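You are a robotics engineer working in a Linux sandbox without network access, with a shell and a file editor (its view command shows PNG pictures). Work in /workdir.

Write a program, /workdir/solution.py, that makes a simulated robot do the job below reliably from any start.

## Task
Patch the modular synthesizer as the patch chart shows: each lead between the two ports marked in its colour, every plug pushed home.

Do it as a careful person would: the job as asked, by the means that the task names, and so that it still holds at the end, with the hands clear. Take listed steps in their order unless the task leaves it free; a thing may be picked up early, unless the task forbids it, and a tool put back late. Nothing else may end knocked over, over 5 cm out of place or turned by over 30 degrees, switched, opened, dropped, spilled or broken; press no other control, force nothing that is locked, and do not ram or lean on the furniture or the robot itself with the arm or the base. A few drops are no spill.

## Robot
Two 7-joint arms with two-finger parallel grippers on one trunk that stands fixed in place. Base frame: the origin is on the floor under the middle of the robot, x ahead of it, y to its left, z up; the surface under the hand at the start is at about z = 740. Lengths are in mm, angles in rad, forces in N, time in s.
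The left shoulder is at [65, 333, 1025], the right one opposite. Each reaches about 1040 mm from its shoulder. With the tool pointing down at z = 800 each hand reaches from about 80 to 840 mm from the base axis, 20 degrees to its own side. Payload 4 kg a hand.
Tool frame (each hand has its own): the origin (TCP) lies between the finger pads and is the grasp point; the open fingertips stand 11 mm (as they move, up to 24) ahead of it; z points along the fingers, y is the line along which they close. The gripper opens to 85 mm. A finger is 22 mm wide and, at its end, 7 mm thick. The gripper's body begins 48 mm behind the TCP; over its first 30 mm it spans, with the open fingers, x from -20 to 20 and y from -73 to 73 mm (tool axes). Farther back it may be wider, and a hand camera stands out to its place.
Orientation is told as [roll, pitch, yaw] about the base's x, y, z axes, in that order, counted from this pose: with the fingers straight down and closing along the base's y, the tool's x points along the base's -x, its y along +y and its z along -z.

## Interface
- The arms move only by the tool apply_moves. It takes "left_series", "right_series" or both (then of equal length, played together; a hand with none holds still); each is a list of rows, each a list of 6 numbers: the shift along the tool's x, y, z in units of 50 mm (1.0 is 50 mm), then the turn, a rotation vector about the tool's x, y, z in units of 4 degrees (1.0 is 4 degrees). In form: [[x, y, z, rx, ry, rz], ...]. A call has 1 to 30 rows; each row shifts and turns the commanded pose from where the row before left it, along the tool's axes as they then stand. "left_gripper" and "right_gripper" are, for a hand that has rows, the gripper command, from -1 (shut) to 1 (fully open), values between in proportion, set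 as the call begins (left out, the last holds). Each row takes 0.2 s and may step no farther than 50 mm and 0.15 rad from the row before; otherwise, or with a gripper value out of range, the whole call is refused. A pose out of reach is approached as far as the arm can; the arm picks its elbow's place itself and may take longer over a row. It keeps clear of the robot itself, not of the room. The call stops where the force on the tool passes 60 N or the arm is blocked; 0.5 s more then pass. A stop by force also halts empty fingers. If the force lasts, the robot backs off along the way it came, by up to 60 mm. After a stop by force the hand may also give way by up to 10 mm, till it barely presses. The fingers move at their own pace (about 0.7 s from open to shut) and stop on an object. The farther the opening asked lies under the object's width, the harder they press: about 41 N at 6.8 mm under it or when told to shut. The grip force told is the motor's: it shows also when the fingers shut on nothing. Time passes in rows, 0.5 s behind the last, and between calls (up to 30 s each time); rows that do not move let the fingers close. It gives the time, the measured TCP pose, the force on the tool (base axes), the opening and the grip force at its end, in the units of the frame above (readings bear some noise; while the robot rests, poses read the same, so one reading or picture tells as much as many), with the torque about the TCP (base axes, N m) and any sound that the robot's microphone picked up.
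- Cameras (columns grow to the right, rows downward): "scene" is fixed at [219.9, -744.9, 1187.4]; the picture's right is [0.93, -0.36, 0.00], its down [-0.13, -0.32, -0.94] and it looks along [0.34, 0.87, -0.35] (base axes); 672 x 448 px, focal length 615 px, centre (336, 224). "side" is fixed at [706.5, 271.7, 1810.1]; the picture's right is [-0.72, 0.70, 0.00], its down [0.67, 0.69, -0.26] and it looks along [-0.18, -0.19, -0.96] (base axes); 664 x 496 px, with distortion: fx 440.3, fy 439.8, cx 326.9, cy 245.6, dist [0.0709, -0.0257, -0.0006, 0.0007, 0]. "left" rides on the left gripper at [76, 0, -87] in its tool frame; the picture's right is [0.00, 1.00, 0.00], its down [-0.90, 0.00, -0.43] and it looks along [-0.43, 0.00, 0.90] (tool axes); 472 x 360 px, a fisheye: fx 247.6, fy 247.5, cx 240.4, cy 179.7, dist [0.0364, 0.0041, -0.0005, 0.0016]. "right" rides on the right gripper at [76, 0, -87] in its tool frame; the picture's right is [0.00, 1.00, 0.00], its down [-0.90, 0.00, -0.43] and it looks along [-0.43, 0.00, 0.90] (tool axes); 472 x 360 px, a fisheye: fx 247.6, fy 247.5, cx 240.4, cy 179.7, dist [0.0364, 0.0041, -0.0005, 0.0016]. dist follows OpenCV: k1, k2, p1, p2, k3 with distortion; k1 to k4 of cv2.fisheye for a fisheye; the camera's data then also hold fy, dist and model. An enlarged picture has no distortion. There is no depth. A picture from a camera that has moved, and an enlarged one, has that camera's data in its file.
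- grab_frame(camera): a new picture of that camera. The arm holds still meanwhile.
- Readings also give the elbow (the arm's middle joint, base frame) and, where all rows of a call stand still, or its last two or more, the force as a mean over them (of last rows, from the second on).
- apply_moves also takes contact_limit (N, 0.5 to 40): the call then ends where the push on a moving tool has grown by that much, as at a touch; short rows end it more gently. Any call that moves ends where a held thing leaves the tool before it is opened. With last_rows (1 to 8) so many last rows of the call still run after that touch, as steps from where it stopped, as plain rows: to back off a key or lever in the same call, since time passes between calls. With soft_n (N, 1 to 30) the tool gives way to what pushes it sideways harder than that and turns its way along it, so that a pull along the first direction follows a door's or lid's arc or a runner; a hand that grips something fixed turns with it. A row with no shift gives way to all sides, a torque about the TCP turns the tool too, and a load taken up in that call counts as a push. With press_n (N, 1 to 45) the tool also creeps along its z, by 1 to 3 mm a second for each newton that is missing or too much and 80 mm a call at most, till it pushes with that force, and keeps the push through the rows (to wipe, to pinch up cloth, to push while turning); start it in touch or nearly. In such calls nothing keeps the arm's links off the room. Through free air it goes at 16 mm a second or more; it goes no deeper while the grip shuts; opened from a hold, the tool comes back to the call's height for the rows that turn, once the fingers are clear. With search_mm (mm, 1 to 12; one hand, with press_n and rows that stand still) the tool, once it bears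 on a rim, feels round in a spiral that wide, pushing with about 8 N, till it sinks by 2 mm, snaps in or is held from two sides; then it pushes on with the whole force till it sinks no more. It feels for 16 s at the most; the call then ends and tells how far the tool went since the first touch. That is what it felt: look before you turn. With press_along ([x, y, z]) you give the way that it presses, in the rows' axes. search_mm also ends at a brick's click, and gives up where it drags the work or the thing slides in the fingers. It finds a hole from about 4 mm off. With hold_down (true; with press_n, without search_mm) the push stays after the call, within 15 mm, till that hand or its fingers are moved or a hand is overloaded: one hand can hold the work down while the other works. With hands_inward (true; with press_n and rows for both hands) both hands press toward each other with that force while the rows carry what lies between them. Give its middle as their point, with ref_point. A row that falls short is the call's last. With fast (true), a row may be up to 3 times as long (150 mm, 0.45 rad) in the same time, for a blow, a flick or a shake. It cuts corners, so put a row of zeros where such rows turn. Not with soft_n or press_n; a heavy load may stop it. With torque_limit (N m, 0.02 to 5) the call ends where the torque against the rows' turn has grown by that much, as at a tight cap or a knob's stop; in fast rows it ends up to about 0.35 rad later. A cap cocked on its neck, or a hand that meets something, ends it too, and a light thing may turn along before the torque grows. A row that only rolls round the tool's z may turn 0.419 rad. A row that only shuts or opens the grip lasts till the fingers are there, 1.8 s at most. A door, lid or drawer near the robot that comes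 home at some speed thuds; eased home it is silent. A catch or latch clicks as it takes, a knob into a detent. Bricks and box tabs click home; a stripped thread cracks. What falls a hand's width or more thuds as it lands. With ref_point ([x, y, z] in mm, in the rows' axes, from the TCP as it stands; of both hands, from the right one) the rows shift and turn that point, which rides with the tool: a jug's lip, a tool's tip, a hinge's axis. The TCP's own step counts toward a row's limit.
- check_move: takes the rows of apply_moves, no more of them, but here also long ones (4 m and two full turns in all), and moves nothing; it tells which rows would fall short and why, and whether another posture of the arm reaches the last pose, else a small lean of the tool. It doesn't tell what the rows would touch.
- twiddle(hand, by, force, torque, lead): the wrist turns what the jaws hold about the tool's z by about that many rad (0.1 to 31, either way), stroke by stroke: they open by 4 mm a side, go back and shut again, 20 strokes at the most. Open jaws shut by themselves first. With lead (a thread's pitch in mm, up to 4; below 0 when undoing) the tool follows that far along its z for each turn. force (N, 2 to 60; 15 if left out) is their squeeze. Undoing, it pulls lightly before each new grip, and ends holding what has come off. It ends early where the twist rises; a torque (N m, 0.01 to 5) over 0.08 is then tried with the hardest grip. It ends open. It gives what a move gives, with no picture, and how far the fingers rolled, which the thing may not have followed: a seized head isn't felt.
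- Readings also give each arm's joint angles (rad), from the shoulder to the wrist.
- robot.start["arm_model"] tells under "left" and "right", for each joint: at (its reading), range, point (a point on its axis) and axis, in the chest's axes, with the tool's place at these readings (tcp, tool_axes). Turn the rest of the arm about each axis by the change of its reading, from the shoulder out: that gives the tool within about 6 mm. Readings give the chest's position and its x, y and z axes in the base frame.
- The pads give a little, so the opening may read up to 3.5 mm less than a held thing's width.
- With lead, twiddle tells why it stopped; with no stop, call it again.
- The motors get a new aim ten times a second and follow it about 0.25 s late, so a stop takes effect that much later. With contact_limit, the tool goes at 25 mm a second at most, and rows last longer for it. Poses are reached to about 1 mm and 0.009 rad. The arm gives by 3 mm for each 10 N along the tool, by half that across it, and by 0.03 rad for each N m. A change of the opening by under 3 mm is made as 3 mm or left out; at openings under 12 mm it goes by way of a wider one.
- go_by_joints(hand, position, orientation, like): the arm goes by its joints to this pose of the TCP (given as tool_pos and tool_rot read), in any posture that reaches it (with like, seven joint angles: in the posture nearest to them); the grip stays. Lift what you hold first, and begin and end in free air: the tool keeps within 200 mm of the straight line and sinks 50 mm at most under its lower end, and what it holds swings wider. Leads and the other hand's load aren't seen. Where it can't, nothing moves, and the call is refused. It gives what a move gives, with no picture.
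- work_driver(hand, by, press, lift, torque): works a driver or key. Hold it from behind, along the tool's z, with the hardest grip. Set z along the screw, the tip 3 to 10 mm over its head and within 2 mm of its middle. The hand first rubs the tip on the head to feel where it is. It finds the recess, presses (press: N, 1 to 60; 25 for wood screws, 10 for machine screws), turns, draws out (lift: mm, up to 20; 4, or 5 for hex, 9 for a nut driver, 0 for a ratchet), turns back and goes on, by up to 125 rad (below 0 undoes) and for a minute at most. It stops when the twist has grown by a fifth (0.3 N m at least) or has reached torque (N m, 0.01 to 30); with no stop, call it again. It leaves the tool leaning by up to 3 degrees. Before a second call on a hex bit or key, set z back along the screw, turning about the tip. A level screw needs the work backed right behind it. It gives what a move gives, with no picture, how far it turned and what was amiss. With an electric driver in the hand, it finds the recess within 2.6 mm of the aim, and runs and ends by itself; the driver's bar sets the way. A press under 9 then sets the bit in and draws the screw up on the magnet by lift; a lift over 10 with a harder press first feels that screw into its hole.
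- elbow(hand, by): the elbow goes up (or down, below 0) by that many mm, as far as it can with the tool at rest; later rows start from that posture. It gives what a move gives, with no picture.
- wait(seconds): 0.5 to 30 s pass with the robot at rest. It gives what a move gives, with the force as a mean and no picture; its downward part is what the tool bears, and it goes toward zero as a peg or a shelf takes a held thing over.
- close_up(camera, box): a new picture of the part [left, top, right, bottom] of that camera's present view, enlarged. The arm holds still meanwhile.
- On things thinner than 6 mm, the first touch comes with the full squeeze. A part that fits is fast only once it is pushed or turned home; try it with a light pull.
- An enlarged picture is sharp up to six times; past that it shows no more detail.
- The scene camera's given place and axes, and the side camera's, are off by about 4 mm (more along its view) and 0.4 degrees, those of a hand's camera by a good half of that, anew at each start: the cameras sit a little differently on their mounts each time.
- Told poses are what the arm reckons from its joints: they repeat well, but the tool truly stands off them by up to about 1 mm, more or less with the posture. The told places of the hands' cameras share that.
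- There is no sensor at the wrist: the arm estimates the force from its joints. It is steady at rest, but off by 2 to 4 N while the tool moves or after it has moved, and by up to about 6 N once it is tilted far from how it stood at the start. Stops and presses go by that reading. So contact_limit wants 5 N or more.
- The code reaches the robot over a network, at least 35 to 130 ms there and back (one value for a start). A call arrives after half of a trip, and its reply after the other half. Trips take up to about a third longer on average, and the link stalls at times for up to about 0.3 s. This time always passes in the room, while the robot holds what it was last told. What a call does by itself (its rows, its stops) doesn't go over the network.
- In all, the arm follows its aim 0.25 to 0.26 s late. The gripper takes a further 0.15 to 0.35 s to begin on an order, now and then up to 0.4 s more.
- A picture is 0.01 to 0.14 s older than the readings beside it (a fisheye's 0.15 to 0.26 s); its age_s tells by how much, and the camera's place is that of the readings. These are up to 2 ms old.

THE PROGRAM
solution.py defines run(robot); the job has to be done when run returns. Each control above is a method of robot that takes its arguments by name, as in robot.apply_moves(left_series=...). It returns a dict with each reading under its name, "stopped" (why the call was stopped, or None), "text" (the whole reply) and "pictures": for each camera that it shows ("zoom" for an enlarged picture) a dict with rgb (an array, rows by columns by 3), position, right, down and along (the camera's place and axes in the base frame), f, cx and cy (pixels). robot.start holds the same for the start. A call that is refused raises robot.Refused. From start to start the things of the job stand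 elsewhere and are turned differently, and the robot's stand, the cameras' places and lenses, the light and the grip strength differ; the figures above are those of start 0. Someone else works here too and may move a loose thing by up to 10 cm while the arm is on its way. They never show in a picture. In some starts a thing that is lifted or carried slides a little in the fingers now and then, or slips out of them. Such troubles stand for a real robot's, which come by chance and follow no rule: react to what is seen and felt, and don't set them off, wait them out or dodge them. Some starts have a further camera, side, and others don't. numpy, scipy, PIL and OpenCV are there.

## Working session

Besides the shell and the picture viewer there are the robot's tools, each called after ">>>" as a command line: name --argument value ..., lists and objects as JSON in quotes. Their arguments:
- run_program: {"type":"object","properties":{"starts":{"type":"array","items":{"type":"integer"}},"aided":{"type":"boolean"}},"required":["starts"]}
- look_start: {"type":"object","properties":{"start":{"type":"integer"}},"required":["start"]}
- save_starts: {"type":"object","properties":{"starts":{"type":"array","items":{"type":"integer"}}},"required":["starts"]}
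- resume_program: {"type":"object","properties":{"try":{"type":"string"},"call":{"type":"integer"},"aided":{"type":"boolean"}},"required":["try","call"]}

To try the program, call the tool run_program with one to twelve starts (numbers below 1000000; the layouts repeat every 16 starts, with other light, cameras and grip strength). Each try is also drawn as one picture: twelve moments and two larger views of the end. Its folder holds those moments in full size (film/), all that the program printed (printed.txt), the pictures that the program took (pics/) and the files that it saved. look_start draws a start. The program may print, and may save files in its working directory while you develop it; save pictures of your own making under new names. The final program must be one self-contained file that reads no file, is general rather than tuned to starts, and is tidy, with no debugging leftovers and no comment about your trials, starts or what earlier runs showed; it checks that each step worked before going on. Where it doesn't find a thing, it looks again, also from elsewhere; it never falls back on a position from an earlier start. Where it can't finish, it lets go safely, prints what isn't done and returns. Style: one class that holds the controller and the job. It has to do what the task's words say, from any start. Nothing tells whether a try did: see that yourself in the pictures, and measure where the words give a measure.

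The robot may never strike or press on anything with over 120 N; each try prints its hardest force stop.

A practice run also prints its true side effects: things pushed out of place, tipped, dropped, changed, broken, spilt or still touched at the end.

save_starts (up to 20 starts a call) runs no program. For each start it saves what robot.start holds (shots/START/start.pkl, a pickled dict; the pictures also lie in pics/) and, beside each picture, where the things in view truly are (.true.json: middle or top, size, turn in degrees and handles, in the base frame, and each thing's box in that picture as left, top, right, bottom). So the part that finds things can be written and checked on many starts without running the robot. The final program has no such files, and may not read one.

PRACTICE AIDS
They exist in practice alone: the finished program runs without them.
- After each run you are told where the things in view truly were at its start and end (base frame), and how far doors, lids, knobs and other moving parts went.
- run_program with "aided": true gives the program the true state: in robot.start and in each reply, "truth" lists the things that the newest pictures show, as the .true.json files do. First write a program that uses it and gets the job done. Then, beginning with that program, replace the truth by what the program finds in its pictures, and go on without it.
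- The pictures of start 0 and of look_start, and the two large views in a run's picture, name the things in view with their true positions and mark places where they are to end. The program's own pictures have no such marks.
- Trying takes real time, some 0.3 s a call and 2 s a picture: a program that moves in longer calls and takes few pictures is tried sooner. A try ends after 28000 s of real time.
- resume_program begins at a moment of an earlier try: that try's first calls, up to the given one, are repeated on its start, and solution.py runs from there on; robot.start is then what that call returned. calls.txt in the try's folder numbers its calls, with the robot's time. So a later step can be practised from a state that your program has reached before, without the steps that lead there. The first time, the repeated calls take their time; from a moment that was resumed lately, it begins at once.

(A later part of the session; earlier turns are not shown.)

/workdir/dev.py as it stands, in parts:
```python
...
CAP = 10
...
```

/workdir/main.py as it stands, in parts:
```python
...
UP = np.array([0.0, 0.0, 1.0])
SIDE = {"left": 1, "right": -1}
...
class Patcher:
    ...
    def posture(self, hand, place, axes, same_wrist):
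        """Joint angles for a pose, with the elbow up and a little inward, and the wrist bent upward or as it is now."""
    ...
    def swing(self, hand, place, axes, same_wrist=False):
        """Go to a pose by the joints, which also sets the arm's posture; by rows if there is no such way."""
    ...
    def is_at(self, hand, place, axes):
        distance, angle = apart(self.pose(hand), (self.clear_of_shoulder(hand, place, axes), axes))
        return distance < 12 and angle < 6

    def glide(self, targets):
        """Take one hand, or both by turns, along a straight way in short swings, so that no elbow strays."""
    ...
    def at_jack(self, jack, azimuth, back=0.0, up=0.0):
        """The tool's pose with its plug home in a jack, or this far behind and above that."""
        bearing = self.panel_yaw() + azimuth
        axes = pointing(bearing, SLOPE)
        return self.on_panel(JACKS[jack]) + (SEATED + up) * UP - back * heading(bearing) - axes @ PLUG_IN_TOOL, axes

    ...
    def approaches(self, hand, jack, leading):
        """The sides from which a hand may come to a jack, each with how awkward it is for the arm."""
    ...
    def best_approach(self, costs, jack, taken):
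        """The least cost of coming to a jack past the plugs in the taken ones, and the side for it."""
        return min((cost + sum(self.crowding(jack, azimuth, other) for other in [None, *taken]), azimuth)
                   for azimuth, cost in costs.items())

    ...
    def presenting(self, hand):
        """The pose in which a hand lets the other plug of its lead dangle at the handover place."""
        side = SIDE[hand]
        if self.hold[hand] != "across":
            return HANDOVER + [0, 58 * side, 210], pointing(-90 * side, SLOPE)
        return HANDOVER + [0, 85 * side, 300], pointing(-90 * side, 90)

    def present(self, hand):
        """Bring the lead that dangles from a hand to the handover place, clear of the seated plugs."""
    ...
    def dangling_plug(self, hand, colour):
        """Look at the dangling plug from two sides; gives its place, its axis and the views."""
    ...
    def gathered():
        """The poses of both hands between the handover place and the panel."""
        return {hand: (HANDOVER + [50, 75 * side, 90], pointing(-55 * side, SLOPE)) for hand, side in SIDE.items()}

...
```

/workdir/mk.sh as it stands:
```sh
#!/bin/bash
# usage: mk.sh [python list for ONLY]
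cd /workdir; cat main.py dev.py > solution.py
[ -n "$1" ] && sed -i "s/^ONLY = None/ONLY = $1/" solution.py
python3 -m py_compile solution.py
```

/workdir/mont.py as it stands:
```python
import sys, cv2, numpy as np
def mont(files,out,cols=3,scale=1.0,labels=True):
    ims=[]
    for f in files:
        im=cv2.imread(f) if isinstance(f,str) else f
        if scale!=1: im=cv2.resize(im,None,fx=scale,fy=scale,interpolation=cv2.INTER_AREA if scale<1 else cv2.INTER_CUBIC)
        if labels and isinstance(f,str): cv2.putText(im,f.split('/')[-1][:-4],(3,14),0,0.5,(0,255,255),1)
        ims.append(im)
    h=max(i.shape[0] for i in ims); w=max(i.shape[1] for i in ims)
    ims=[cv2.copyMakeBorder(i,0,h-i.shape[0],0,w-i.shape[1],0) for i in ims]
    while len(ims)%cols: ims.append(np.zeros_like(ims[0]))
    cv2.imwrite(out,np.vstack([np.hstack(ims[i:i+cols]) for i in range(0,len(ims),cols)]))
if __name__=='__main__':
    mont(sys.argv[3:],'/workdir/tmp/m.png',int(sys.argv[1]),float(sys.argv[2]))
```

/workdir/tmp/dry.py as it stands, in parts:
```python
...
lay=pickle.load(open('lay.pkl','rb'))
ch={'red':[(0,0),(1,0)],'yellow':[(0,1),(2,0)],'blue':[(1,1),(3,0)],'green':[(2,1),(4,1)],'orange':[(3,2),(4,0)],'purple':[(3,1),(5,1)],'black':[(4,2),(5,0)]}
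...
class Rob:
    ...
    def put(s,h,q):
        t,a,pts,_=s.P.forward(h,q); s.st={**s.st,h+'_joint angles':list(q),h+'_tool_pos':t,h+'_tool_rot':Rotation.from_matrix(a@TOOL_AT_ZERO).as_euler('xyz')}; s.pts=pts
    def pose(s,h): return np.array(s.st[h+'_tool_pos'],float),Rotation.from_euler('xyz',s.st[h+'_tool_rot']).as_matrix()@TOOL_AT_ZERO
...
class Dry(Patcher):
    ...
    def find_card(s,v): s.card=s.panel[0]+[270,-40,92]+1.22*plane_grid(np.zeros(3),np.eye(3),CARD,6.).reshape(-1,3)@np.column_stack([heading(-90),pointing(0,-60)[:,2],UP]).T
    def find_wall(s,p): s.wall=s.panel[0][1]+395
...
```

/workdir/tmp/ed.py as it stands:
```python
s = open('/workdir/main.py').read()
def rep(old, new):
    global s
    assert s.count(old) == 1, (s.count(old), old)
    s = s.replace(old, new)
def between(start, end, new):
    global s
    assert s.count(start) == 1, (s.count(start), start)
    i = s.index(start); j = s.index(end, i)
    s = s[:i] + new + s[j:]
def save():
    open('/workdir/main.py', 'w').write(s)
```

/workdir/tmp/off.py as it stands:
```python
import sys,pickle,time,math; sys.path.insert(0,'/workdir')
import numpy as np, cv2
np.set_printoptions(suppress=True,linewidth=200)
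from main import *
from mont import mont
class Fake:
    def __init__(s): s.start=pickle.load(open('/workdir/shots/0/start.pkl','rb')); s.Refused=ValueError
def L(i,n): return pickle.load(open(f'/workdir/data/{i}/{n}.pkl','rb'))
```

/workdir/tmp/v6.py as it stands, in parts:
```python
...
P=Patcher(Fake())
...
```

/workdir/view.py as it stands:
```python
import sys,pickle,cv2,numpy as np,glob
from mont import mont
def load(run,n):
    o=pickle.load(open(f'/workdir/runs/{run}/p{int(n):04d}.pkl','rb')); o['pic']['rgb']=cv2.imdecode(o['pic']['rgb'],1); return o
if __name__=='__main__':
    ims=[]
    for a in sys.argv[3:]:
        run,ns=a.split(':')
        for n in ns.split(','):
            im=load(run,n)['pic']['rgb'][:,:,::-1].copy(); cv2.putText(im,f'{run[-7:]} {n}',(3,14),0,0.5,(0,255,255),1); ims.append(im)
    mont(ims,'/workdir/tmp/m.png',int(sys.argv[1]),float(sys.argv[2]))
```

```bash
cd /workdir/tmp && cat > d4.py <<'EOF'
from dry import *
import itertools
np.set_printoptions(precision=1)
for i in (0,7,9,10,15):
  for hand in SIDE:
    worst=[]
    for jack in [(0,0),(0,1),(1,1),(2,1),(3,2),(3,1),(4,2),(5,0),(5,1),(4,0),(1,0)]:
        R=Rob(0); P=Dry(R); R.P=P; P.panel=lay[i][0]; P.table=740; P.find_card(None); P.find_wall(None)
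        for taken in ([],[j for p in ch.values() for j in p if j!=jack]):
            cost,az=P.best_approach(P.approaches(hand,jack,False),jack,taken)
            if cost>600: continue
            P.hold={h:None for h in SIDE}
            R.st[hand+'_joint angles']=[0,0,0,0,0,-1,0]; P.state=R.st
            R.put(hand,P.posture(hand,*P.at_jack(jack,az,30,40),False)); P.state=R.st; P.hold[hand]='upright'
            Q=[np.array(R.st[hand+'_joint angles'])]; g=R.go_by_joints
            def gg(**k): Q.append(np.array(k['like'])); return g(**k)
            R.go_by_joints=gg; P.present(hand); R.go_by_joints=g
            Q=np.array(Q); worst.append((abs(np.diff(Q,axis=0)).max(),jack,az,Q))
    w=max(worst,key=lambda w:w[0]); print(i,hand,round(w[0],1),w[1:3],'n>1.5:',sum(x[0]>1.5 for x in worst),len(worst))
    if w[0]>2 and i==7: print(w[3])
EOF
python3 d4.py
```

```text
Traceback (most recent call last):
  File "/workdir/tmp/d4.py", line 17, in <module>
    R.go_by_joints=gg; P.present(hand); R.go_by_joints=g
                       ~~~~~~~~~^^^^^^
  File "/workdir/main.py", line 1018, in present
    self.glide({hand: (np.r_[0.65 * now[:2] + 0.35 * place[:2], place[2]], now_axes)})
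    ~~~~~~~~~~^^^^^^^^^^^^^^^^^^^^^^^^^^^^^^^^^^^^^^^^^^^^^^^^^^^^^^^^^^^^^^^^^^^^^^^^
  File "/workdir/main.py", line 288, in glide
    self.swing(hand, *poses[hand], same_wrist=True)
    ~~~~~~~~~~^^^^^^^^^^^^^^^^^^^^^^^^^^^^^^^^^^^^^
  File "/workdir/main.py", line 260, in swing
    reply = self.call("go_by_joints", hand=hand, position=place.tolist(), orientation=orientation, like=like)
  File "/workdir/main.py", line 192, in call
    raise RuntimeError(f"the plug slid in the {hand} hand")
RuntimeError: the plug slid in the left hand
```

```bash
cd /workdir/tmp && sed -i "s/P.hold\[hand\]='upright'/P.hold[hand]='askew'; R.st[hand+'_width']=8.8/" d4.py && python3 d4.py
```

```text
0 left 5.2 ((4, 2), 0) n>1.5: 5 17
0 right 5.4 ((3, 2), 0) n>1.5: 17 18
7 left 5.5 ((1, 1), 0) n>1.5: 9 17
[[ 0.7  0.7  0.3  2.5 -0.2 -0.9 -0.2]
 [ 1.3  0.4  1.   2.4 -0.2 -0.4 -0.3]
 [ 1.9  0.3  1.5  2.4  0.2 -0.1 -0.6]
 [ 2.1  0.3  1.8  2.3  2.1 -0.  -2.5]
 [ 2.3  0.3  1.9  2.3  2.9 -0.1  3. ]
 [ 2.3  0.3  2.1  2.3  1.7 -0.3 -1.9]
 [ 1.6  0.3  1.9  2.3  1.7 -1.2 -1.2]
 [ 1.   0.3  1.2  2.   1.9 -1.5 -0.9]]
7 right 5.2 ((3, 2), 0) n>1.5: 17 18
[[ 1.3  0.9  0.3  1.7 -1.9 -0.7  0.8]
 [ 1.4  0.6  0.3  1.8 -2.  -0.8  1. ]
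 [ 1.6  0.4  0.6  1.7 -2.3 -0.9  1.4]
 [ 2.2  0.3  1.4  2.1 -2.4 -0.3  1.8]
 [ 2.3  0.3  1.7  2.2  2.8 -0.1  3.1]
 [ 2.3  0.3  1.9  2.2  1.6 -0.3 -1.7]
 [ 1.6  0.3  1.8  2.2  1.7 -1.2 -1.1]
 [ 1.   0.3  1.2  2.   1.9 -1.5 -0.9]]
9 left 4.9 ((4, 2), 0) n>1.5: 7 18
9 right 5.0 ((5, 1), 10) n>1.5: 17 18
10 left 4.9 ((1, 1), 0) n>1.5: 17 18
10 right 5.4 ((0, 0), 10) n>1.5: 12 18
15 left 5.4 ((2, 1), -10) n>1.5: 17 18
15 right 5.1 ((1, 1), 10) n>1.5: 14 18
```

```bash
cd /workdir/tmp && python3 - <<'EOF'
s=open('d4.py').read()
s=s.replace("P.present(hand); R.go","PATH(P,hand); R.go").replace("for i in (0,7,9,10,15):","""def PATH(P,hand):
    m=sys.argv[1]
    if m=='B': P.glide({hand:P.presenting(hand)})
    if m=='A': g=P.gathered()[hand]; P.glide({hand:(g[0]+30*UP,g[1])}); P.glide({hand:P.presenting(hand)})
    if m=='C': g=P.presenting(hand); P.glide({hand:(g[0]+[30,0,-70],g[1])}); P.glide({hand:g})
for i in (0,7,9,10,15):""").replace("len(worst))","len(worst),'min j6',round(min(abs(x[3][:,5]).min() for x in worst),2))")
open('d4.py','w').write(s)
EOF
for m in A B C; do echo $m; python3 d4.py $m; done
```

```text
A
0 left 1.1 ((4, 2), 0) n>1.5: 0 17 min j6 0.58
0 right 1.2 ((3, 2), 10) n>1.5: 0 18 min j6 0.43
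7 left 1.2 ((4, 2), 0) n>1.5: 0 17 min j6 0.57
7 right 1.1 ((3, 2), 10) n>1.5: 0 18 min j6 0.43
9 left 1.1 ((5, 1), 15) n>1.5: 0 18 min j6 0.46
9 right 1.3 ((0, 0), 10) n>1.5: 0 18 min j6 0.29
10 left 1.2 ((5, 0), -10) n>1.5: 0 18 min j6 0.42
10 right 1.3 ((0, 1), 10) n>1.5: 0 18 min j6 0.26
15 left 1.2 ((5, 1), 15) n>1.5: 0 18 min j6 0.45
15 right 1.1 ((1, 1), 0) n>1.5: 0 18 min j6 0.42
B
0 left 1.1 ((4, 2), -10) n>1.5: 0 17 min j6 0.53
0 right 1.3 ((0, 1), 0) n>1.5: 0 18 min j6 0.34
7 left 1.2 ((4, 2), -10) n>1.5: 0 17 min j6 0.52
7 right 1.3 ((0, 1), 0) n>1.5: 0 18 min j6 0.34
9 left 1.2 ((4, 2), 0) n>1.5: 0 18 min j6 0.46
9 right 1.7 ((0, 0), 10) n>1.5: 2 18 min j6 0.19
10 left 1.3 ((5, 1), 15) n>1.5: 0 18 min j6 0.35
10 right 1.4 ((0, 1), 0) n>1.5: 0 18 min j6 0.24
15 left 1.2 ((4, 2), -10) n>1.5: 0 18 min j6 0.42
15 right 1.2 ((0, 0), 10) n>1.5: 0 18 min j6 0.38
C
0 left 1.2 ((4, 2), 0) n>1.5: 0 17 min j6 0.58
0 right 1.2 ((3, 2), 0) n>1.5: 0 18 min j6 0.39
7 left 1.1 ((3, 2), -10) n>1.5: 0 17 min j6 0.58
7 right 1.2 ((3, 2), 0) n>1.5: 0 18 min j6 0.39
9 left 1.1 ((4, 2), 0) n>1.5: 0 18 min j6 0.46
9 right 1.7 ((0, 0), 10) n>1.5: 1 18 min j6 0.24
10 left 1.3 ((5, 1), -10) n>1.5: 0 18 min j6 0.37
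10 right 1.3 ((0, 0), 10) n>1.5: 0 18 min j6 0.26
15 left 1.2 ((3, 2), -10) n>1.5: 0 18 min j6 0.46
15 right 1.3 ((0, 0), 10) n>1.5: 0 18 min j6 0.42
```

```bash
cd /workdir && python3 - <<'EOF'
exec(open('/workdir/tmp/ed.py').read())
between('''    def present(self''','''    def dangling_plug(self''','''    def present(self, hand):
        """Bring the lead that dangles from a hand to the handover place."""
        if self.hold[hand] != "across":
            self.glide({hand: self.presenting(hand)})
        elif not self.is_at(hand, *self.presenting(hand)):
            self.swing(hand, *self.presenting(hand))

''')
save()
EOF
./mk.sh
```

```text
(no output)
```

>>> run_program --starts '[122,123,124,126]' --aided true

```text
start 122: the program ran to its end; ended at 1249 s after 662 calls; force stops 0; side effects: none; picture: runs/030_start122/film.png
truly, at the start (base frame, mm): red lead middle [577.0, 380.0, 742.0]; red plug middle [505.0, 318.0, 744.0], turned -2.0 degrees; red plug middle [537.0, 294.0, 744.0], turned 114.0 degrees; yellow lead middle [553.0, -147.0, 742.0]; yellow plug middle [529.0, -55.0, 744.0], turned 157.0 degrees; yellow plug middle [569.0, -53.0, 744.0], turned 29.0 degrees; blue lead middle [625.0, 406.0, 744.0]; blue plug middle [606.0, 312.0, 745.0], turned -18.0 degrees; blue plug middle [645.0, 313.0, 744.0], turned 1.0 degrees; green lead middle [681.0, -230.0, 742.0]; green plug middle [654.0, -138.0, 744.0], turned 134.0 degrees; green plug middle [694.0, -136.0, 744.0], turned 61.0 degrees; orange lead middle [740.0, 405.0, 742.0]; orange plug middle [700.0, 318.0, 744.0], turned 5.0 degrees; orange plug middle [739.0, 309.0, 744.0], turned 134.0 degrees; purple lead middle [716.0, -255.0, 744.0]
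truly, at the end (base frame, mm): red lead middle [750.0, 200.0, 875.0]; red plug middle [712.0, 214.0, 801.0], turned -141.0 degrees; red plug middle [720.0, 167.0, 801.0], turned 178.0 degrees; yellow lead middle [721.0, 170.0, 887.0]; yellow plug middle [679.0, 208.0, 801.0], turned -21.0 degrees; yellow plug middle [729.0, 120.0, 801.0], turned 63.0 degrees; blue lead middle [734.0, 125.0, 881.0]; blue plug middle [737.0, 72.0, 801.0], turned -152.0 degrees; blue plug middle [688.0, 161.0, 801.0], turned 152.0 degrees; green lead middle [734.0, 73.0, 879.0]; green plug middle [713.0, 19.0, 801.0], turned -16.0 degrees; green plug middle [696.0, 114.0, 801.0], turned 22.0 degrees; orange lead middle [735.0, 70.0, 869.0]; orange plug middle [672.0, 61.0, 801.0], turned -169.0 degrees; orange plug middle [745.0, 25.0, 801.0], turned -122.0 degrees; purple lead middle [755.0, 34.0, 845.0]
Trouble: the orange lead is no longer where it was.
Trouble: the orange lead lay out of the fingers' reach.
Trouble: the orange lead lay out of the fingers' reach.
Trouble: the orange lead lay out of the fingers' reach.
Trouble: the black lead is no longer where it was.
All leads are patched.
seated 14 sim 1249.2 real 1463

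start 123: the program ran to its end; ended at 1116 s after 582 calls; force stops 0; side effects: none; picture: runs/030_start123/film.png
truly, at the start (base frame, mm): red lead middle [414.0, 377.0, 742.0]; red plug middle [398.0, 283.0, 744.0], turned 39.0 degrees; red plug middle [438.0, 285.0, 744.0], turned 146.0 degrees; yellow lead middle [551.0, -215.0, 742.0]; yellow plug middle [515.0, -126.0, 744.0], turned 165.0 degrees; yellow plug middle [554.0, -119.0, 744.0], turned 36.0 degrees; blue lead middle [578.0, 428.0, 742.0]; blue plug middle [553.0, 335.0, 744.0], turned 34.0 degrees; blue plug middle [593.0, 333.0, 744.0], turned 141.0 degrees; green lead middle [634.0, -214.0, 742.0]; green plug middle [605.0, -123.0, 744.0], turned 161.0 degrees; green plug middle [645.0, -119.0, 744.0], turned 32.0 degrees; orange lead middle [659.0, 439.0, 742.0]; orange plug middle [631.0, 348.0, 744.0], turned 23.0 degrees; orange plug middle [671.0, 346.0, 744.0], turned 158.0 degrees; purple lead middle [744.0, -195.0, 742.0]
truly, at the end (base frame, mm): red lead middle [638.0, 200.0, 872.0]; red plug middle [598.0, 221.0, 801.0], turned -144.0 degrees; red plug middle [603.0, 173.0, 801.0], turned 173.0 degrees; yellow lead middle [611.0, 179.0, 883.0]; yellow plug middle [566.0, 218.0, 801.0], turned -21.0 degrees; yellow plug middle [608.0, 126.0, 801.0], turned 57.0 degrees; blue lead middle [617.0, 133.0, 882.0]; blue plug middle [570.0, 170.0, 801.0], turned -135.0 degrees; blue plug middle [613.0, 78.0, 801.0], turned 176.0 degrees; green lead middle [613.0, 78.0, 876.0]; green plug middle [585.0, 27.0, 801.0], turned -18.0 degrees; green plug middle [575.0, 122.0, 801.0], turned 16.0 degrees; orange lead middle [612.0, 71.0, 871.0]; orange plug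 middle [547.0, 71.0, 801.0], turned -163.0 degrees; orange plug middle [618.0, 30.0, 801.0], turned -162.0 degrees; purple lead middle [624.0, 36.0, 832.0]
All leads are patched.
seated 14 sim 1116.1 real 1238

start 124: the program ran to its end; ended at 1110 s after 593 calls; force stops 0; side effects: none; picture: runs/030_start124/film.png
truly, at the start (base frame, mm): red lead middle [467.0, 415.0, 742.0]; red plug middle [452.0, 321.0, 744.0], turned 39.0 degrees; red plug middle [492.0, 323.0, 744.0], turned 147.0 degrees; yellow lead middle [527.0, -167.0, 742.0]; yellow plug middle [542.0, -73.0, 744.0], turned 134.0 degrees; yellow plug middle [579.0, -87.0, 744.0], turned 6.0 degrees; blue lead middle [611.0, 434.0, 742.0]; blue plug middle [572.0, 347.0, 744.0], turned 24.0 degrees; blue plug middle [611.0, 339.0, 744.0], turned 132.0 degrees; green lead middle [700.0, -183.0, 742.0]; green plug middle [655.0, -98.0, 744.0], turned 171.0 degrees; green plug middle [693.0, -87.0, 744.0], turned 43.0 degrees; orange lead middle [710.0, 466.0, 743.0]; orange plug middle [681.0, 373.0, 744.0], turned 174.0 degrees; orange plug middle [721.0, 372.0, 744.0], turned 173.0 degrees; purple lead middle [780.0, -168.0, 742.0]
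truly, at the end (base frame, mm): red lead middle [694.0, 228.0, 875.0]; red plug middle [659.0, 251.0, 801.0], turned -161.0 degrees; red plug middle [658.0, 203.0, 801.0], turned 168.0 degrees; yellow lead middle [675.0, 210.0, 874.0]; yellow plug middle [657.0, 155.0, 801.0], turned -23.0 degrees; yellow plug middle [626.0, 252.0, 801.0], turned 8.0 degrees; blue lead middle [668.0, 161.0, 880.0]; blue plug middle [656.0, 107.0, 801.0], turned -151.0 degrees; blue plug middle [625.0, 204.0, 801.0], turned 141.0 degrees; green lead middle [654.0, 109.0, 879.0]; green plug middle [623.0, 60.0, 801.0], turned -31.0 degrees; green plug middle [624.0, 156.0, 801.0], turned 10.0 degrees; orange lead middle [654.0, 107.0, 869.0]; orange plug middle [590.0, 109.0, 801.0], turned -152.0 degrees; orange plug middle [655.0, 59.0, 801.0], turned -167.0 degrees; purple lead middle [663.0, 66.0, 833.0]
Trouble: a move was stopped: stopped in row 8 (left hand): the arm was blocked; the commanded pose is now the measured one.
All leads are patched.
seated 14 sim 1110.3 real 1195

start 126: the program ran to its end; ended at 1113 s after 581 calls; force stops 0; side effects: none; picture: runs/030_start126/film.png
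truly, at the start (base frame, mm): red lead middle [496.0, 397.0, 742.0]; red plug middle [491.0, 301.0, 744.0], turned 45.0 degrees; red plug middle [530.0, 308.0, 744.0], turned 153.0 degrees; yellow lead middle [457.0, -169.0, 742.0]; yellow plug middle [446.0, -74.0, 744.0], turned 150.0 degrees; yellow plug middle [486.0, -78.0, 744.0], turned 21.0 degrees; blue lead middle [450.0, 327.0, 742.0]; blue plug middle [433.0, 232.0, 744.0], turned 38.0 degrees; blue plug middle [473.0, 234.0, 744.0], turned 146.0 degrees; green lead middle [624.0, -216.0, 742.0]; green plug middle [596.0, -125.0, 744.0], turned 132.0 degrees; green plug middle [636.0, -121.0, 744.0], turned 25.0 degrees; orange lead middle [657.0, 408.0, 743.0]; orange plug middle [621.0, 318.0, 744.0], turned 166.0 degrees; orange plug middle [660.0, 314.0, 745.0], turned -173.0 degrees; purple lead middle [675.0, -232.0, 744.0]
truly, at the end (base frame, mm): red lead middle [683.0, 196.0, 881.0]; red plug middle [657.0, 163.0, 801.0], turned -145.0 degrees; red plug middle [654.0, 211.0, 801.0], turned 132.0 degrees; yellow lead middle [671.0, 171.0, 876.0]; yellow plug middle [660.0, 116.0, 801.0], turned -25.0 degrees; yellow plug middle [621.0, 209.0, 800.0], turned 17.0 degrees; blue lead middle [675.0, 124.0, 875.0]; blue plug middle [624.0, 161.0, 801.0], turned -136.0 degrees; blue plug middle [663.0, 68.0, 800.0], turned 170.0 degrees; green lead middle [660.0, 69.0, 878.0]; green plug middle [633.0, 18.0, 801.0], turned -24.0 degrees; green plug middle [627.0, 113.0, 800.0], turned 18.0 degrees; orange lead middle [661.0, 67.0, 868.0]; orange plug middle [597.0, 63.0, 801.0], turned -152.0 degrees; orange plug middle [666.0, 20.0, 801.0], turned -162.0 degrees; purple lead middle [674.0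, 27.0, 834.0]
Trouble: the fingers came down on something beside the black lead.
Trouble: the black lead is no longer where it was.
Trouble: the black lead is no longer where it was.
Trouble: the black lead is no longer where it was.
Trouble: the black lead is no longer where it was.
Trouble: the black lead is no longer where it was.
Trouble: the black lead is no longer where it was.
Trouble: the black lead is no longer where it was.
Trouble: the black lead is no longer where it was.
Trouble: the black lead is no longer where it was.
Trouble: the black lead is no longer where it was.
Traceback (most recent call last):
  File "solution.py", line 1417, in run
    try: P.work()
         ~~~~~~^^
  File "solution.py", line 1316, in work
    self.patch(colour, self.chart[colour])
    ~~~~~~~~~~^^^^^^^^^^^^^^^^^^^^^^^^^^^^
  File "solution.py", line 1296, in patch
    self.failures = 0 if self.attempt(self.next_step, colour, pair) else self.failures + 1
                         ~~~~~~~~~~~~^^^^^^^^^^^^^^^^^^^^^^^^^^^^^^
  File "solution.py", line 1413, in attempt
    if s.troubles > CAP: raise SystemError('too many troubles')
                         ^^^^^^^^^^^^^^^^^^^^^^^^^^^^^^^^^^^^^^
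SystemError: too many troubles
seated 12 sim 1112.6 real 1136
```

```bash
cd /workdir; S='s/q\[[^]]*\] el\[[^]]*\]//'; n=$(grep -n "STEP black" runs/030_start126/log.txt | head -1 | cut -d: -f1); sed -n "$n,$((n+75))p" runs/030_start126/log.txt | sed "$S" | cut -c1-260; grep -h "## ahead\|## press.*\(False\|rock\)" runs/030*/log.txt | cut -c4- | tr '\n' ';'
```

```text
## STEP black {'left': None, 'right': None}
477 t880 go_by |r n0 [512.  -70.9 918.7] w19.7 F[ 3.  2. -1.]  MARGIN j4 0.11 
478 t883 go_by |r n0 [ 497.4 -116.8  954.5] w19.7 F[-1.  2. -2.]  
479 t884 go_by |r n0 [ 491.4 -135.4  969.3] w19.7 F[2. 2. 0.]  
480 t888 go_by |r n0 [ 450.  -265.2 1069.6] w19.7 F[-1.  2.  0.]  
481 t897 go_by |l n0 [ 693.9  308.9 1029.9] w20.0 F[1. 0. 1.]  
482 close_up {'camera': 'left', 'box': [144, 13, 352, 214]}
## lying black 100 0.57 [698.6 367.7 744.7] no truth;
## grasps c9.2 d0 [698.6 367.7] lean[0. 0.]; c45.3 NO d85 [632.2 395.6] lean[23.  9.]; c86.6 NO d100 [619.8 403.9] lean[23. 13.]; c132.7 NO d115 [607.  411.8] lean[23. 16.];
483 t902 go_by |l n0 [ 698.7  367.6 1029.7] w20.0 F[1. 1. 0.]  
484 t904 apply |l n6 [698.  368.8 866.4] w16.8 F[2. 0. 1.]  
485 close_up {'camera': 'left', 'box': [147, 67, 318, 229]}
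## lying black 20 0.63 [690.2 355.7 744.7] no truth; 0.54 [697.9 370.1 744.7] no truth;
## grasps c10.1 d0 [690.2 355.7] lean[0. 0.]; c14.1 d0 [697.9 370.1] lean[ 0. -0.];
486 t906 apply |l n6 [689.7 355.  816. ] w16.8 F[ 1. -1.  1.]  
487 t908 apply |l n10 [689.5 355.5 775.8] w16.8 F[1. 0. 0.]  
488 t910 apply |l n17 [690.2 356.  773.1] w16.8 F[ 1. -0.  2.]  stopped in row 6 (left hand): the force on the tool changed by as much as was asked; the commanded pose now lies on the row's line, as far along as the tool got
489 t912 apply |l n15 [689.8 355.1 773.3] w16.8 F[ 1. -1.  1.]  stopped in row 4 (left hand): the force on the tool changed by as much as was asked; the commanded pose now lies on the row's line, as far along as the tool got
490 t912 apply |l n2 [689.7 355.3 774.2] w16.8 F[ 2. -1.  0.]  
## touch 9.0
## TROUBLE the fingers came down on something beside the black lead
## STEP black {'left': None, 'right': None}
491 t914 apply |l n4 [690.3 355.8 827.1] w16.8 F[1. 0. 1.]  
492 t917 apply |l n12 [ 698.5  368.  1029.7] w16.8 F[-0.  1.  0.]  
493 t922 go_by |l n0 [ 450.3  319.5 1069.9] w16.8 F[ 2.  2. -1.]  
494 t924 go_by |l n0 [ 608.5  370.2 1019.3] w16.8 F[0. 0. 0.]  
495 grab_frame {'camera': 'left'}
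## wall 501.5358964487598 412.0 card [ 780.2 -102.2  740.7] [ 960.8  310.2 1023.6]
## lying black 290 0.58 [694.9 363.5 744.7] no truth; 0.54 [574.7 525.9 744.7] no truth;
496 close_up {'camera': 'left', 'box': [121, 54, 242, 172]}
## lying black 60 0.67 [685.8 351.4 744.7] no truth; 0.67 [693.2 363.4 744.7] no truth;
497 close_up {'camera': 'left', 'box': [205, 161, 316, 251]}
## lying black 60 0.57 [575.3 527.  744.7] no truth;
498 t932 go_by |l n0 [ 686.   351.6 1030. ] w16.8 F[ 0.  0. -2.]  
499 close_up {'camera': 'left', 'box': [107, 0, 365, 233]}
## TROUBLE the black lead is no longer where it was
## STEP black {'left': None, 'right': None}
500 t938 go_by |l n0 [ 450.1  321.6 1070. ] w16.8 F[ 1. -1. -0.]  
501 t941 go_by |l n0 [ 608.   371.6 1019.4] w16.8 F[-0. -1.  1.]  
502 grab_frame {'camera': 'left'}
## wall 500.5358964487598 411.0 card [ 780.2 -102.2  740.7] [ 960.8  310.2 1023.6]
## lying black 290 0.57 [694.7 363.2 744.7] no truth; 0.54 [574.6 527.7 744.7] no truth;
503 close_up {'camera': 'left', 'box': [121, 53, 241, 172]}
## lying black 60 0.69 [686.1 351.9 744.7] no truth;
504 close_up {'camera': 'left', 'box': [204, 161, 316, 251]}
505 t948 go_by |l n0 [ 686.   352.2 1030. ] w16.8 F[ 1. -0. -1.]  
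506 close_up {'camera': 'left', 'box': [108, 0, 365, 233]}
## TROUBLE the black lead is no longer where it was
## STEP black {'left': None, 'right': None}
507 t955 go_by |l n0 [ 449.7  320.2 1069.6] w16.8 F[-0. -1.  1.]  
508 t957 go_by |l n0 [ 608.5  370.4 1019.3] w16.8 F[ 0. -1. -0.]  
509 grab_frame {'camera': 'left'}
## wall 500.5358964487598 411.0 card [ 780.2 -102.2  740.7] [ 960.8  310.2 1023.6]
## lying black 290 0.57 [695.2 363.  744.7] no truth; 0.55 [575.1 525.9 744.7] no truth;
510 close_up {'camera': 'left', 'box': [121, 54, 241, 173]}
## lying black 60 0.68 [685.8 351.6 744.7] no truth;
511 close_up {'camera': 'left', 'box': [204, 161, 316, 251]}
## lying black 60 0.56 [575.9 526.9 744.7] no truth;
512 t964 go_by |l n0 [ 685.4  351.  1029.8] w16.8 F[ 0. -0.  0.]  
513 close_up {'camera': 'left', 'box': [108, 0, 365, 234]}
## TROUBLE the black lead is no longer where it was
## STEP black {'left': None, 'right': None}
514 t971 go_by |l n0 [ 449.8  319.9 1069.5] w16.8 F[1. 0. 1.]  
515 t973 go_by |l n0 [ 608.3  370.6 1019.4] w16.8 F[ 0. -0.  2.]  
516 grab_frame {'camera': 'left'}
## wall 500.5358964487598 411.0 card [ 780.2 -102.2  740.7] [ 960.8  310.2 1023.6]
## lying black 290 0.57 [687.1 352.8 744.7] no truth; 0.55 [574.7 526.9 744.7] no truth;
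517 close_up {'camera': 'left', 'box': [126, 47, 247, 166]}
## lying black 60 0.67 [685.8 352.  744.7] no truth; 0.67 [693.3 363.9 744.7] no truth;
518 close_up {'camera': 'left', 'box': [205, 161, 316, 251]}
519 t980 go_by |l n0 [ 685.8  351.9 1030.2] w16.8 F[-0. -0.  0.]  
520 close_up {'camera': 'left', 'box': [107, 0, 364, 234]}
## TROUBLE the black lead is no longer where it was
## STEP black {'left': None, 'right': None}
521 t987 go_by |l n0 [ 449.8  320.6 1069.7] w16.8 F[ 2. -1. -0.]  
522 t989 go_by |l n0 [ 608.   370.9 1019.9] w16.8 F[ 0. -1.  1.]  
ahead red 0.5 true -0.3 dz -0.9 tilt 1;ahead red -0.5 true -0.7 dz -0.7 tilt 1;ahead yellow 0.0 true -1.4 dz -1.0 tilt 1;ahead yellow 0.5 true 0.6 dz -2.6 tilt 1;ahead blue 0.0 true -1.0 dz -1.3 tilt 1;ahead blue 0.0 true -0.1 dz -1.2 tilt 1;ahead purple 0.0;ahead purple -0.5;ahead orange 1.25 true -0.4 dz -0.2 tilt 1;ahead orange 1.25 true 1.1 dz 0.3 tilt 2;ahead green 0.5 true -0.4 dz -1.3 tilt 1;ahead green 0.5 true 0.4 dz -2.3 tilt 1;ahead black 2.0;ahead black -0.25;ahead red -0.75 true -3.0 dz 1.5 tilt 1;ahead red -0.25 true -0.6 dz -2.0 tilt 1;ahead yellow 0.75 true -0.7 dz -1.2 tilt 1;ahead yellow -0.25 true -0.2 dz -1.5 tilt 1;ahead blue 1.0 true -0.3 dz 0.2 tilt 2;ahead blue -0.5 true -0.6 dz -2.3 tilt 1;ahead purple 1.5;ahead purple -1.0;ahead orange 0.25 true -0.7 dz -0.6 tilt 2;ahead orange 0.0 true 0.8 dz -1.7 tilt 1;ahead green 0.75 true -0.4 dz -0.3 tilt 2;ahead green -0.25 true -0.5 dz -2.3 tilt 1;ahead black 0.0;ahead black 0.75;ahead red 2.0 true 2.2 dz -5.3 tilt 1;ahead red 0.25 true -0.4 dz -0.8 tilt 1;ahead yellow 0.25 true -1.2 dz -0.8 tilt 1;ahead yellow 0.5 true -0.1 dz 0.1 tilt 2;ahead blue 1.5 true 0.9 dz -1.6 tilt 1;ahead blue 1.5 true 0.3 dz 0.3 tilt 2;ahead purple 0.75;ahead purple 0.0;ahead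 orange 0.25 true -0.5 dz -1.4 tilt 1;ahead orange 0.5 true 0.3 dz 1.0 tilt 2;ahead green 0.25 true 0.1 dz -1.0 tilt 1;ahead green 1.0 true 1.1 dz -2.2 tilt 1;ahead black 2.0;ahead black 0.5;ahead red 0.5 true -0.5 dz -1.3 tilt 3;ahead red 0.0 true 0.3 dz -2.0 tilt 1;ahead yellow 0.25 true -0.7 dz -0.9 tilt 2;ahead yellow -0.5 true -0.4 dz -0.8 tilt 1;ahead blue 1.0 true 0.1 dz -2.6 tilt 1;ahead blue 0.0 true -1.2 dz 0.3 tilt 2;ahead purple 0.25;ahead purple 0.0;ahead orange 1.0 true -0.2 dz -0.7 tilt 2;ahead orange -0.5 true -1.3 dz -1.2 tilt 2;ahead green 0.5 true -1.3 dz 1.0 tilt 2;ahead green -1.25 true -1.3 dz -1.2 tilt 2;
```

```bash
cd /workdir && n=$(grep -n "TROUBLE" runs/030_start124/log.txt | head -1 | cut -d: -f1); sed -n "$((n-14)),$((n+16))p" runs/030_start124/log.txt | cut -c1-260; echo; grep -n "## STEP orange {'left': None, 'right': None}\|## STEP black {'left': None, 'right': None}\|TROUBLE\|## grasps\|## touch\|REFUSED" runs/030_start122/log.txt | sed -n '13,60p' | cut -c1-260
```

```text
475 t885 apply |r n4 [580.7  52.7 858.2] w19.6 F[0. 1. 3.] q[ 1.1  0.8  0.3  1.9 -1.  -0.5  0.3] el[ 207.  -65. 1317.] 
476 t886 go_by |r n0 [540.7  46.7 893.7] w19.6 F[0. 1. 2.] q[ 1.2  0.7  0.3  2.  -1.2 -0.5  0.4] el[ 167.  -84. 1349.] 
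477 close_up {'camera': 'right', 'box': [191, 125, 286, 228]}
## standing (4, 1) green 0.57 1.0
## STEP black {'left': None, 'right': None}
478 t890 go_by |r n0 [525.   -7.9 924.2] w19.6 F[1. 1. 4.] q[ 1.   0.5  0.3  2.3 -0.1 -0.5 -0.1] el[ 181. -166. 1393.] 
479 t894 go_by |r n0 [508.9 -62.1 955.5] w19.6 F[0. 2. 3.] q[ 0.9  0.4  0.7  2.4  0.9 -0.8 -0.7] el[ 171. -196. 1408.] 
480 t896 go_by |r n0 [ 495.2 -109.4  981.5] w19.6 F[-0.  3.  2.] q[ 0.6  0.4  0.7  2.3  1.5 -1.  -0.8] el[ 191. -248. 1416.] 
481 t900 go_by |r n0 [ 450.  -265.5 1070.3] w19.6 F[1. 1. 1.] q[ 1.   0.3  1.3  1.6  2.7 -1.4 -1.4] el[ 145. -226. 1424.] 
482 t909 go_by |l n0 [ 780.6  375.6 1030. ] w19.6 F[ 2. -1.  0.] q[ 0.1  0.9  0.6  0.6  2.7 -1.4  1.5] el[ 390.  309. 1285.] 
483 close_up {'camera': 'left', 'box': [78, 0, 310, 208]}
## lying black 100 0.59 [704.8 317.3 744.7] no truth;
## grasps c14.3 d0 [704.8 317.3] lean[-23. -13.]; c16.2 d55 [676.3 352. ] lean[0. 0.]; c16.4 d70 [666.  362.8] lean[ 0. -0.]; c16.7 d85 [655.3 373.4] lean[8. 0.];
484 t911 apply |l n8 [705.7 369.5 869. ] w19.6 F[ 2. -0. -2.] q[-0.1  1.   0.4  0.9  2.4 -1.4  1.5] el[ 412.  377. 1250.] the left wrist leant on something, up to 15 N / stops so far: 1 / stopped in row 8 (left hand): the arm was blocked; the commanded pose is
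## TROUBLE a move was stopped: stopped in row 8 (left hand): the arm was blocked; the commanded pose is now the measured one
## STEP black {'left': None, 'right': None}
485 t914 apply |l n10 [ 703.8  327.7 1030.9] w19.6 F[ 1. -1.  0.] q[ 0.2  0.9  0.6  0.6  2.7 -1.7  1.1] el[ 386.  281. 1286.] the left wrist leant on something, up to 7 N / stops so far: 1
486 t921 go_by |l n0 [ 450.5  366.5 1070. ] w19.6 F[ 1. -1. -1.] q[ 0.7  0.3  1.2  1.6  2.7 -1.5 -1.1] el[ 179.  251. 1421.] stops so far: 1
487 t923 go_by |l n0 [ 603.7  416.7 1019.7] w19.6 F[ 1. -2. -1.] q[ 0.2  0.7  0.7  1.1  2.7 -1.5 -1.1] el[ 318.  290. 1355.] stops so far: 1
488 grab_frame {'camera': 'left'}
## wall 547.7572232900666 415.99999999999994 card [ 802.4 -124.5  739.3] [ 974.9  287.2 1023.4]
## lying black 290 0.65 [705.5 315.2 744.7] no truth; 0.53 [738.1 531.  744.7] no truth;
489 close_up {'camera': 'left', 'box': [109, 0, 231, 117]}
## lying black 60 0.82 [708.5 311.2 744.7] no truth;
490 close_up {'camera': 'left', 'box': [104, 137, 216, 234]}
## lying black 60 0.57 [730.9 525.8 744.7] no truth;
491 t930 go_by |l n0 [ 708.5  310.8 1030.1] w19.6 F[ 1. -3.  0.] q[ 0.2  0.9  0.6  0.5  2.7 -1.7  1. ] el[ 391.  282. 1280.] stops so far: 1
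492 close_up {'camera': 'left', 'box': [106, 0, 368, 231]}
## lying black 100 0.68 [705.3 313.9 744.7] no truth;
## grasps c16.2 d55 [676.4 348.3] lean[ 0. -2.]; c16.4 d70 [666.1 359.2] lean[0. 0.]; c16.5 d85 [655.8 370. ] lean[0. 2.]; c17.1 d100 [645.1 380.3] lean[8. 4.];
493 t933 apply |l n6 [680.2 351.5 865.8] w14.8 F[ 2. -2.  1.] q[ 0.2  0.9  0.6  1.   2.7 -1.3  1.1] el[ 399.  273. 1268.] stops so far: 1

452:## STEP orange {'left': None, 'right': None}
458:## TROUBLE the orange lead is no longer where it was
459:## STEP orange {'left': None, 'right': None}
472:## grasps c53.8 NO d0 [595.9 465. ] lean[ 16. -19.]; c148.7 NO d55 [640.8 466.4] lean[ 23. -14.]; c181.3 NO d70 [655.8 467.5] lean[ 23. -16.]; c255.1 NO d85 [670.4 470.3] lean[ 23. -18.];
483:## touch 7.4
486:## TROUBLE the orange lead lay out of the fingers' reach
487:## STEP orange {'left': None, 'right': None}
501:## grasps c60.3 NO d0 [596.2 465.2] lean[  8. -19.]; c151.7 NO d55 [641.1 466.2] lean[ 23. -16.]; c182.9 NO d70 [656.  467.9] lean[ 23. -16.]; c254.7 NO d85 [670.8 470.4] lean[ 23. -18.];
512:## touch 7.6
515:## TROUBLE the orange lead lay out of the fingers' reach
516:## STEP orange {'left': None, 'right': None}
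531:## grasps c141.3 NO d0 [924.6 469. ] lean[-23.  18.]; c161.5 NO d55 [879.6 469.2] lean[-23.  16.];
543:## touch -0.2
546:## TROUBLE the orange lead lay out of the fingers' reach
547:## STEP orange {'left': None, 'right': None}
562:## grasps c7.6 d0 [613.8 446.7] lean[-23.  -9.]; c18.8 d70 [670.5 427.8] lean[ 0. -4.]; c19.9 d55 [656.  431.4] lean[-8. -4.]; c20.2 d85 [685.4 425.7] lean[ 0. -4.];
566:## grasps c14.3 d0 [612.8 445.7] lean[-23.  -9.];
572:## touch 0.3
657:## grasps c1.2 d0 [ 655.1 -138.9] lean[ 0. -0.]; c2.2 d0 [ 695.  -136.7] lean[0. 0.]; c16.2 d55 [ 658.  -183.8] lean[0. 0.]; c16.2 d55 [ 697.4 -181.6] lean[0. 0.];
661:## grasps c7.4 d0 [ 655.1 -139. ] lean[ 0. -0.];
667:## touch 0.3
749:## STEP black {'left': None, 'right': None}
755:## TROUBLE the black lead is no longer where it was
756:## STEP black {'left': None, 'right': None}
769:## grasps c3.4 d0 [649.2 439.3] lean[23. -7.]; c75.9 NO d85 [722.3 453.8] lean[  8. -12.]; c85.9 NO d70 [707.4 453.1] lean[ 23. -11.]; c86.1 NO d55 [692.5 451.3] lean[ 23. -11.];
773:## grasps c9.1 d0 [650.3 438.4] lean[16. -8.];
779:## touch 0.5
```

```bash
cd /workdir && S='s/q\[[^]]*\] el\[[^]]*\]//'; sed -n '452,548p' runs/030_start122/log.txt | sed "$S" | cut -c1-170 | grep -v "go_by"| head -80
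```

```text
## STEP orange {'left': None, 'right': None}
344 close_up {'camera': 'left', 'box': [113, 2, 338, 222]}
## TROUBLE the orange lead is no longer where it was
## STEP orange {'left': None, 'right': None}
347 grab_frame {'camera': 'left'}
## wall 502.1953499299657 412.0 card [837.3 -99.5 739. ] [1009.8  310.3 1022.7]
## lying orange 290 0.65 [599.9 464.7 744.3] err [ 3.4  2.6 -0.7] tilt 90; 0.61 [925.7 471.3 744.3] err [ 3.2  3.3 -0.7] tilt 90;
348 close_up {'camera': 'left', 'box': [234, 121, 348, 223]}
## lying orange 60 0.91 [598.  465.3 744.3] err [ 1.5  3.3 -0.7] tilt 90;
349 close_up {'camera': 'left', 'box': [52, 128, 156, 225]}
## lying orange 60 0.92 [924.9 471.8 744.3] err [ 2.4  3.8 -0.7] tilt 90;
351 close_up {'camera': 'left', 'box': [86, 17, 287, 208]}
## lying orange 100 0.85 [595.9 465.  744.3] err [-0.6  3.  -0.7] tilt 90;
## grasps c53.8 NO d0 [595.9 465. ] lean[ 16. -19.]; c148.7 NO d55 [640.8 466.4] lean[ 23. -14.]; c181.3 NO d70 [655.8 467.5] lean[ 23. -16.]; c255.1 NO d85 [670.4 470.3]
353 t674 apply |l n7 [705.9 431.9 849.9] w0.0 F[-1.  2. -1.]  
354 t676 apply |l n7 [705.7 463.1 789.2] w0.0 F[-1.  1. -1.]  
355 t680 apply |l n23 [705.7 482.  789.1] w0.0 F[-2.  1. -0.]  stopped in row 17 (left hand): the force on the tool changed by as much as was asked; the commanded pose no
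356 t682 apply |l n11 [705.6 482.  789.2] w0.0 F[-2.  1. -0.]  stopped in row 5 (left hand): the force on the tool changed by as much as was asked; the commanded pose now
357 t683 apply |l n2 [706.2 478.9 788.5] w0.0 F[-1.  2. -0.]  
358 t684 apply |l n4 [706.1 479.7 773. ] w0.0 F[-0.  1. -0.]  
359 t686 apply |l n17 [706.6 479.1 770.9] w0.0 F[-1.  1.  0.]  stopped in row 5 (left hand): the force on the tool changed by as much as was asked; the commanded pose now
360 t687 apply |l n15 [706.5 479.2 770.9] w0.0 F[-2.  2. -0.]  stopped in row 5 (left hand): the force on the tool changed by as much as was asked; the commanded pose now
361 t688 apply |l n2 [705.6 479.2 772.1] w0.0 F[-2.  2. -2.]  
## touch 7.4
362 t691 apply |l n14 [706.5 419.4 772.1] w0.0 F[-1.  3. -2.]  
363 t694 apply |l n13 [705.9 364.9 772.9] w0.0 F[ 0.  1. -1.]  
## TROUBLE the orange lead lay out of the fingers' reach
## STEP orange {'left': None, 'right': None}
364 t696 apply |l n6 [705.7 362.  849.7] w0.0 F[-1.  1. -2.]  
365 t699 apply |l n11 [ 706.2  376.9 1029.8] w0.0 F[-1. -0. -1.]  
368 grab_frame {'camera': 'left'}
## wall 502.1953499299657 412.0 card [837.3 -99.5 739. ] [1009.8  310.3 1022.7]
## lying orange 290 0.65 [601.  464.  744.3] err [ 4.5  2.  -0.7] tilt 90; 0.56 [706.7 482.3 744.3] err [110.4  19.6  -0.7] tilt 90;
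369 close_up {'camera': 'left', 'box': [233, 120, 347, 222]}
## lying orange 60 0.91 [598.4 465.2 744.3] err [ 1.9  3.2 -0.7] tilt 90;
370 close_up {'camera': 'left', 'box': [165, 132, 281, 230]}
372 close_up {'camera': 'left', 'box': [85, 17, 286, 208]}
## lying orange 100 0.84 [596.2 465.2 744.3] err [-0.3  3.2 -0.7] tilt 90;
## grasps c60.3 NO d0 [596.2 465.2] lean[  8. -19.]; c151.7 NO d55 [641.1 466.2] lean[ 23. -16.]; c182.9 NO d70 [656.  467.9] lean[ 23. -16.]; c254.7 NO d85 [670.8 470.4]
374 t725 apply |l n7 [705.7 432.5 849.9] w0.0 F[-1.  2. -1.]  
375 t727 apply |l n7 [705.9 462.7 789.7] w0.0 F[-0.  1. -2.]  
376 t731 apply |l n23 [706.2 482.  788.8] w0.0 F[-1.  0. -2.]  stopped in row 17 (left hand): the force on the tool changed by as much as was asked; the commanded pose no
377 t732 apply |l n10 [706.1 482.  788.9] w0.0 F[-1. -0. -2.]  stopped in row 5 (left hand): the force on the tool changed by as much as was asked; the commanded pose now
378 t734 apply |l n2 [706.1 480.1 788.9] w0.0 F[-0.  2. -2.]  
379 t735 apply |l n4 [706.  479.6 772.4] w0.0 F[-0.  1.  0.]  
380 t736 apply |l n17 [706.3 479.6 771.2] w0.0 F[-1.  2.  0.]  stopped in row 5 (left hand): the force on the tool changed by as much as was asked; the commanded pose now
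381 t738 apply |l n16 [706.4 479.  771.1] w0.0 F[-1.  2. -0.]  stopped in row 4 (left hand): the force on the tool changed by as much as was asked; the commanded pose now
382 t739 apply |l n2 [706.5 478.8 772.2] w0.0 F[-1.  2. -1.]  
## touch 7.6
383 t742 apply |l n14 [706.5 419.4 772.6] w0.0 F[-2.  2. -1.]  
384 t745 apply |l n13 [706.5 364.4 772.9] w0.0 F[-0.  2. -1.]  
## TROUBLE the orange lead lay out of the fingers' reach
## STEP orange {'left': None, 'right': None}
385 t747 apply |l n6 [706.6 362.3 850. ] w0.0 F[-1.  2. -2.]  
386 t750 apply |l n11 [ 705.4  377.1 1029.7] w0.0 F[-1.  1. -2.]  
389 grab_frame {'camera': 'left'}
## wall 503.1953499299657 413.0 card [837.3 -99.5 739. ] [1009.8  310.3 1022.7]
## lying orange 290 0.72 [601.1 464.8 744.3] err [ 4.6  2.7 -0.7] tilt 90; 0.53 [927.6 471.1 744.3] err [ 5.1  3.1 -0.7] tilt 90;
390 close_up {'camera': 'left', 'box': [234, 122, 347, 224]}
## lying orange 60 0.91 [598.4 464.9 744.3] err [ 1.9  2.9 -0.7] tilt 90;
391 close_up {'camera': 'left', 'box': [52, 129, 156, 225]}
## lying orange 60 0.91 [925.  471.7 744.3] err [ 2.5  3.7 -0.7] tilt 90;
393 close_up {'camera': 'left', 'box': [166, 0, 424, 84]}
## lying orange 100 0.93 [924.6 469.  744.3] err [ 2.1  1.  -0.7] tilt 90;
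## grasps c141.3 NO d0 [924.6 469. ] lean[-23.  18.]; c161.5 NO d55 [879.6 469.2] lean[-23.  16.];
395 t768 apply |l n7 [814.3 433.1 850.6] w0.0 F[ 1.  1. -2.]  
396 t770 apply |l n7 [814.2 463.7 789.1] w0.0 F[-1.  2. -2.]  
397 t774 apply |l n23 [814.7 481.7 789.1] w0.0 F[-1.  2. -1.]  stopped in row 18 (left hand): the force on the tool changed by as much as was asked; the commanded pose no
398 t776 apply |l n11 [815.  481.7 789.3] w0.0 F[-1.  1. -1.]  stopped in row 5 (left hand): the force on the tool changed by as much as was asked; the commanded pose now
399 t776 apply |l n2 [814.4 478.6 788.2] w0.0 F[-1.  3. -2.]  
400 t778 apply |l n3 [814.9 478.3 776.9] w0.0 F[-1.  3. -1.]  
401 t778 apply |l n1 [815.1 478.3 772.7] w0.0 F[-1.  2. -0.]  
402 t781 apply |l n17 [814.8 478.  764.6] w0.0 F[-1.  2.  1.]  stopped in row 10 (left hand): the force on the tool changed by as much as was asked; the commanded pose no
403 t782 apply |l n11 [815.  478.  764.5] w0.0 F[-1.  2.  1.]  stopped in row 5 (left hand): the force on the tool changed by as much as was asked; the commanded pose now
404 t784 apply |l n2 [815.  479.  765.2] w0.0 F[-1.  2. -1.]  
## touch -0.2
405 t787 apply |l n14 [815.4 418.4 766. ] w0.0 F[-2.  2. -1.]  
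406 t790 apply |l n13 [814.8 363.6 766.8] w0.0 F[0. 2. 2.]  
## TROUBLE the orange lead lay out of the fingers' reach
## STEP orange {'left': None, 'right': None}
```

```bash
cd /workdir && python3 view.py 3 0.62 030_start126:482,485,496,499 030_start124:483,492
```

```text
(no output)
```

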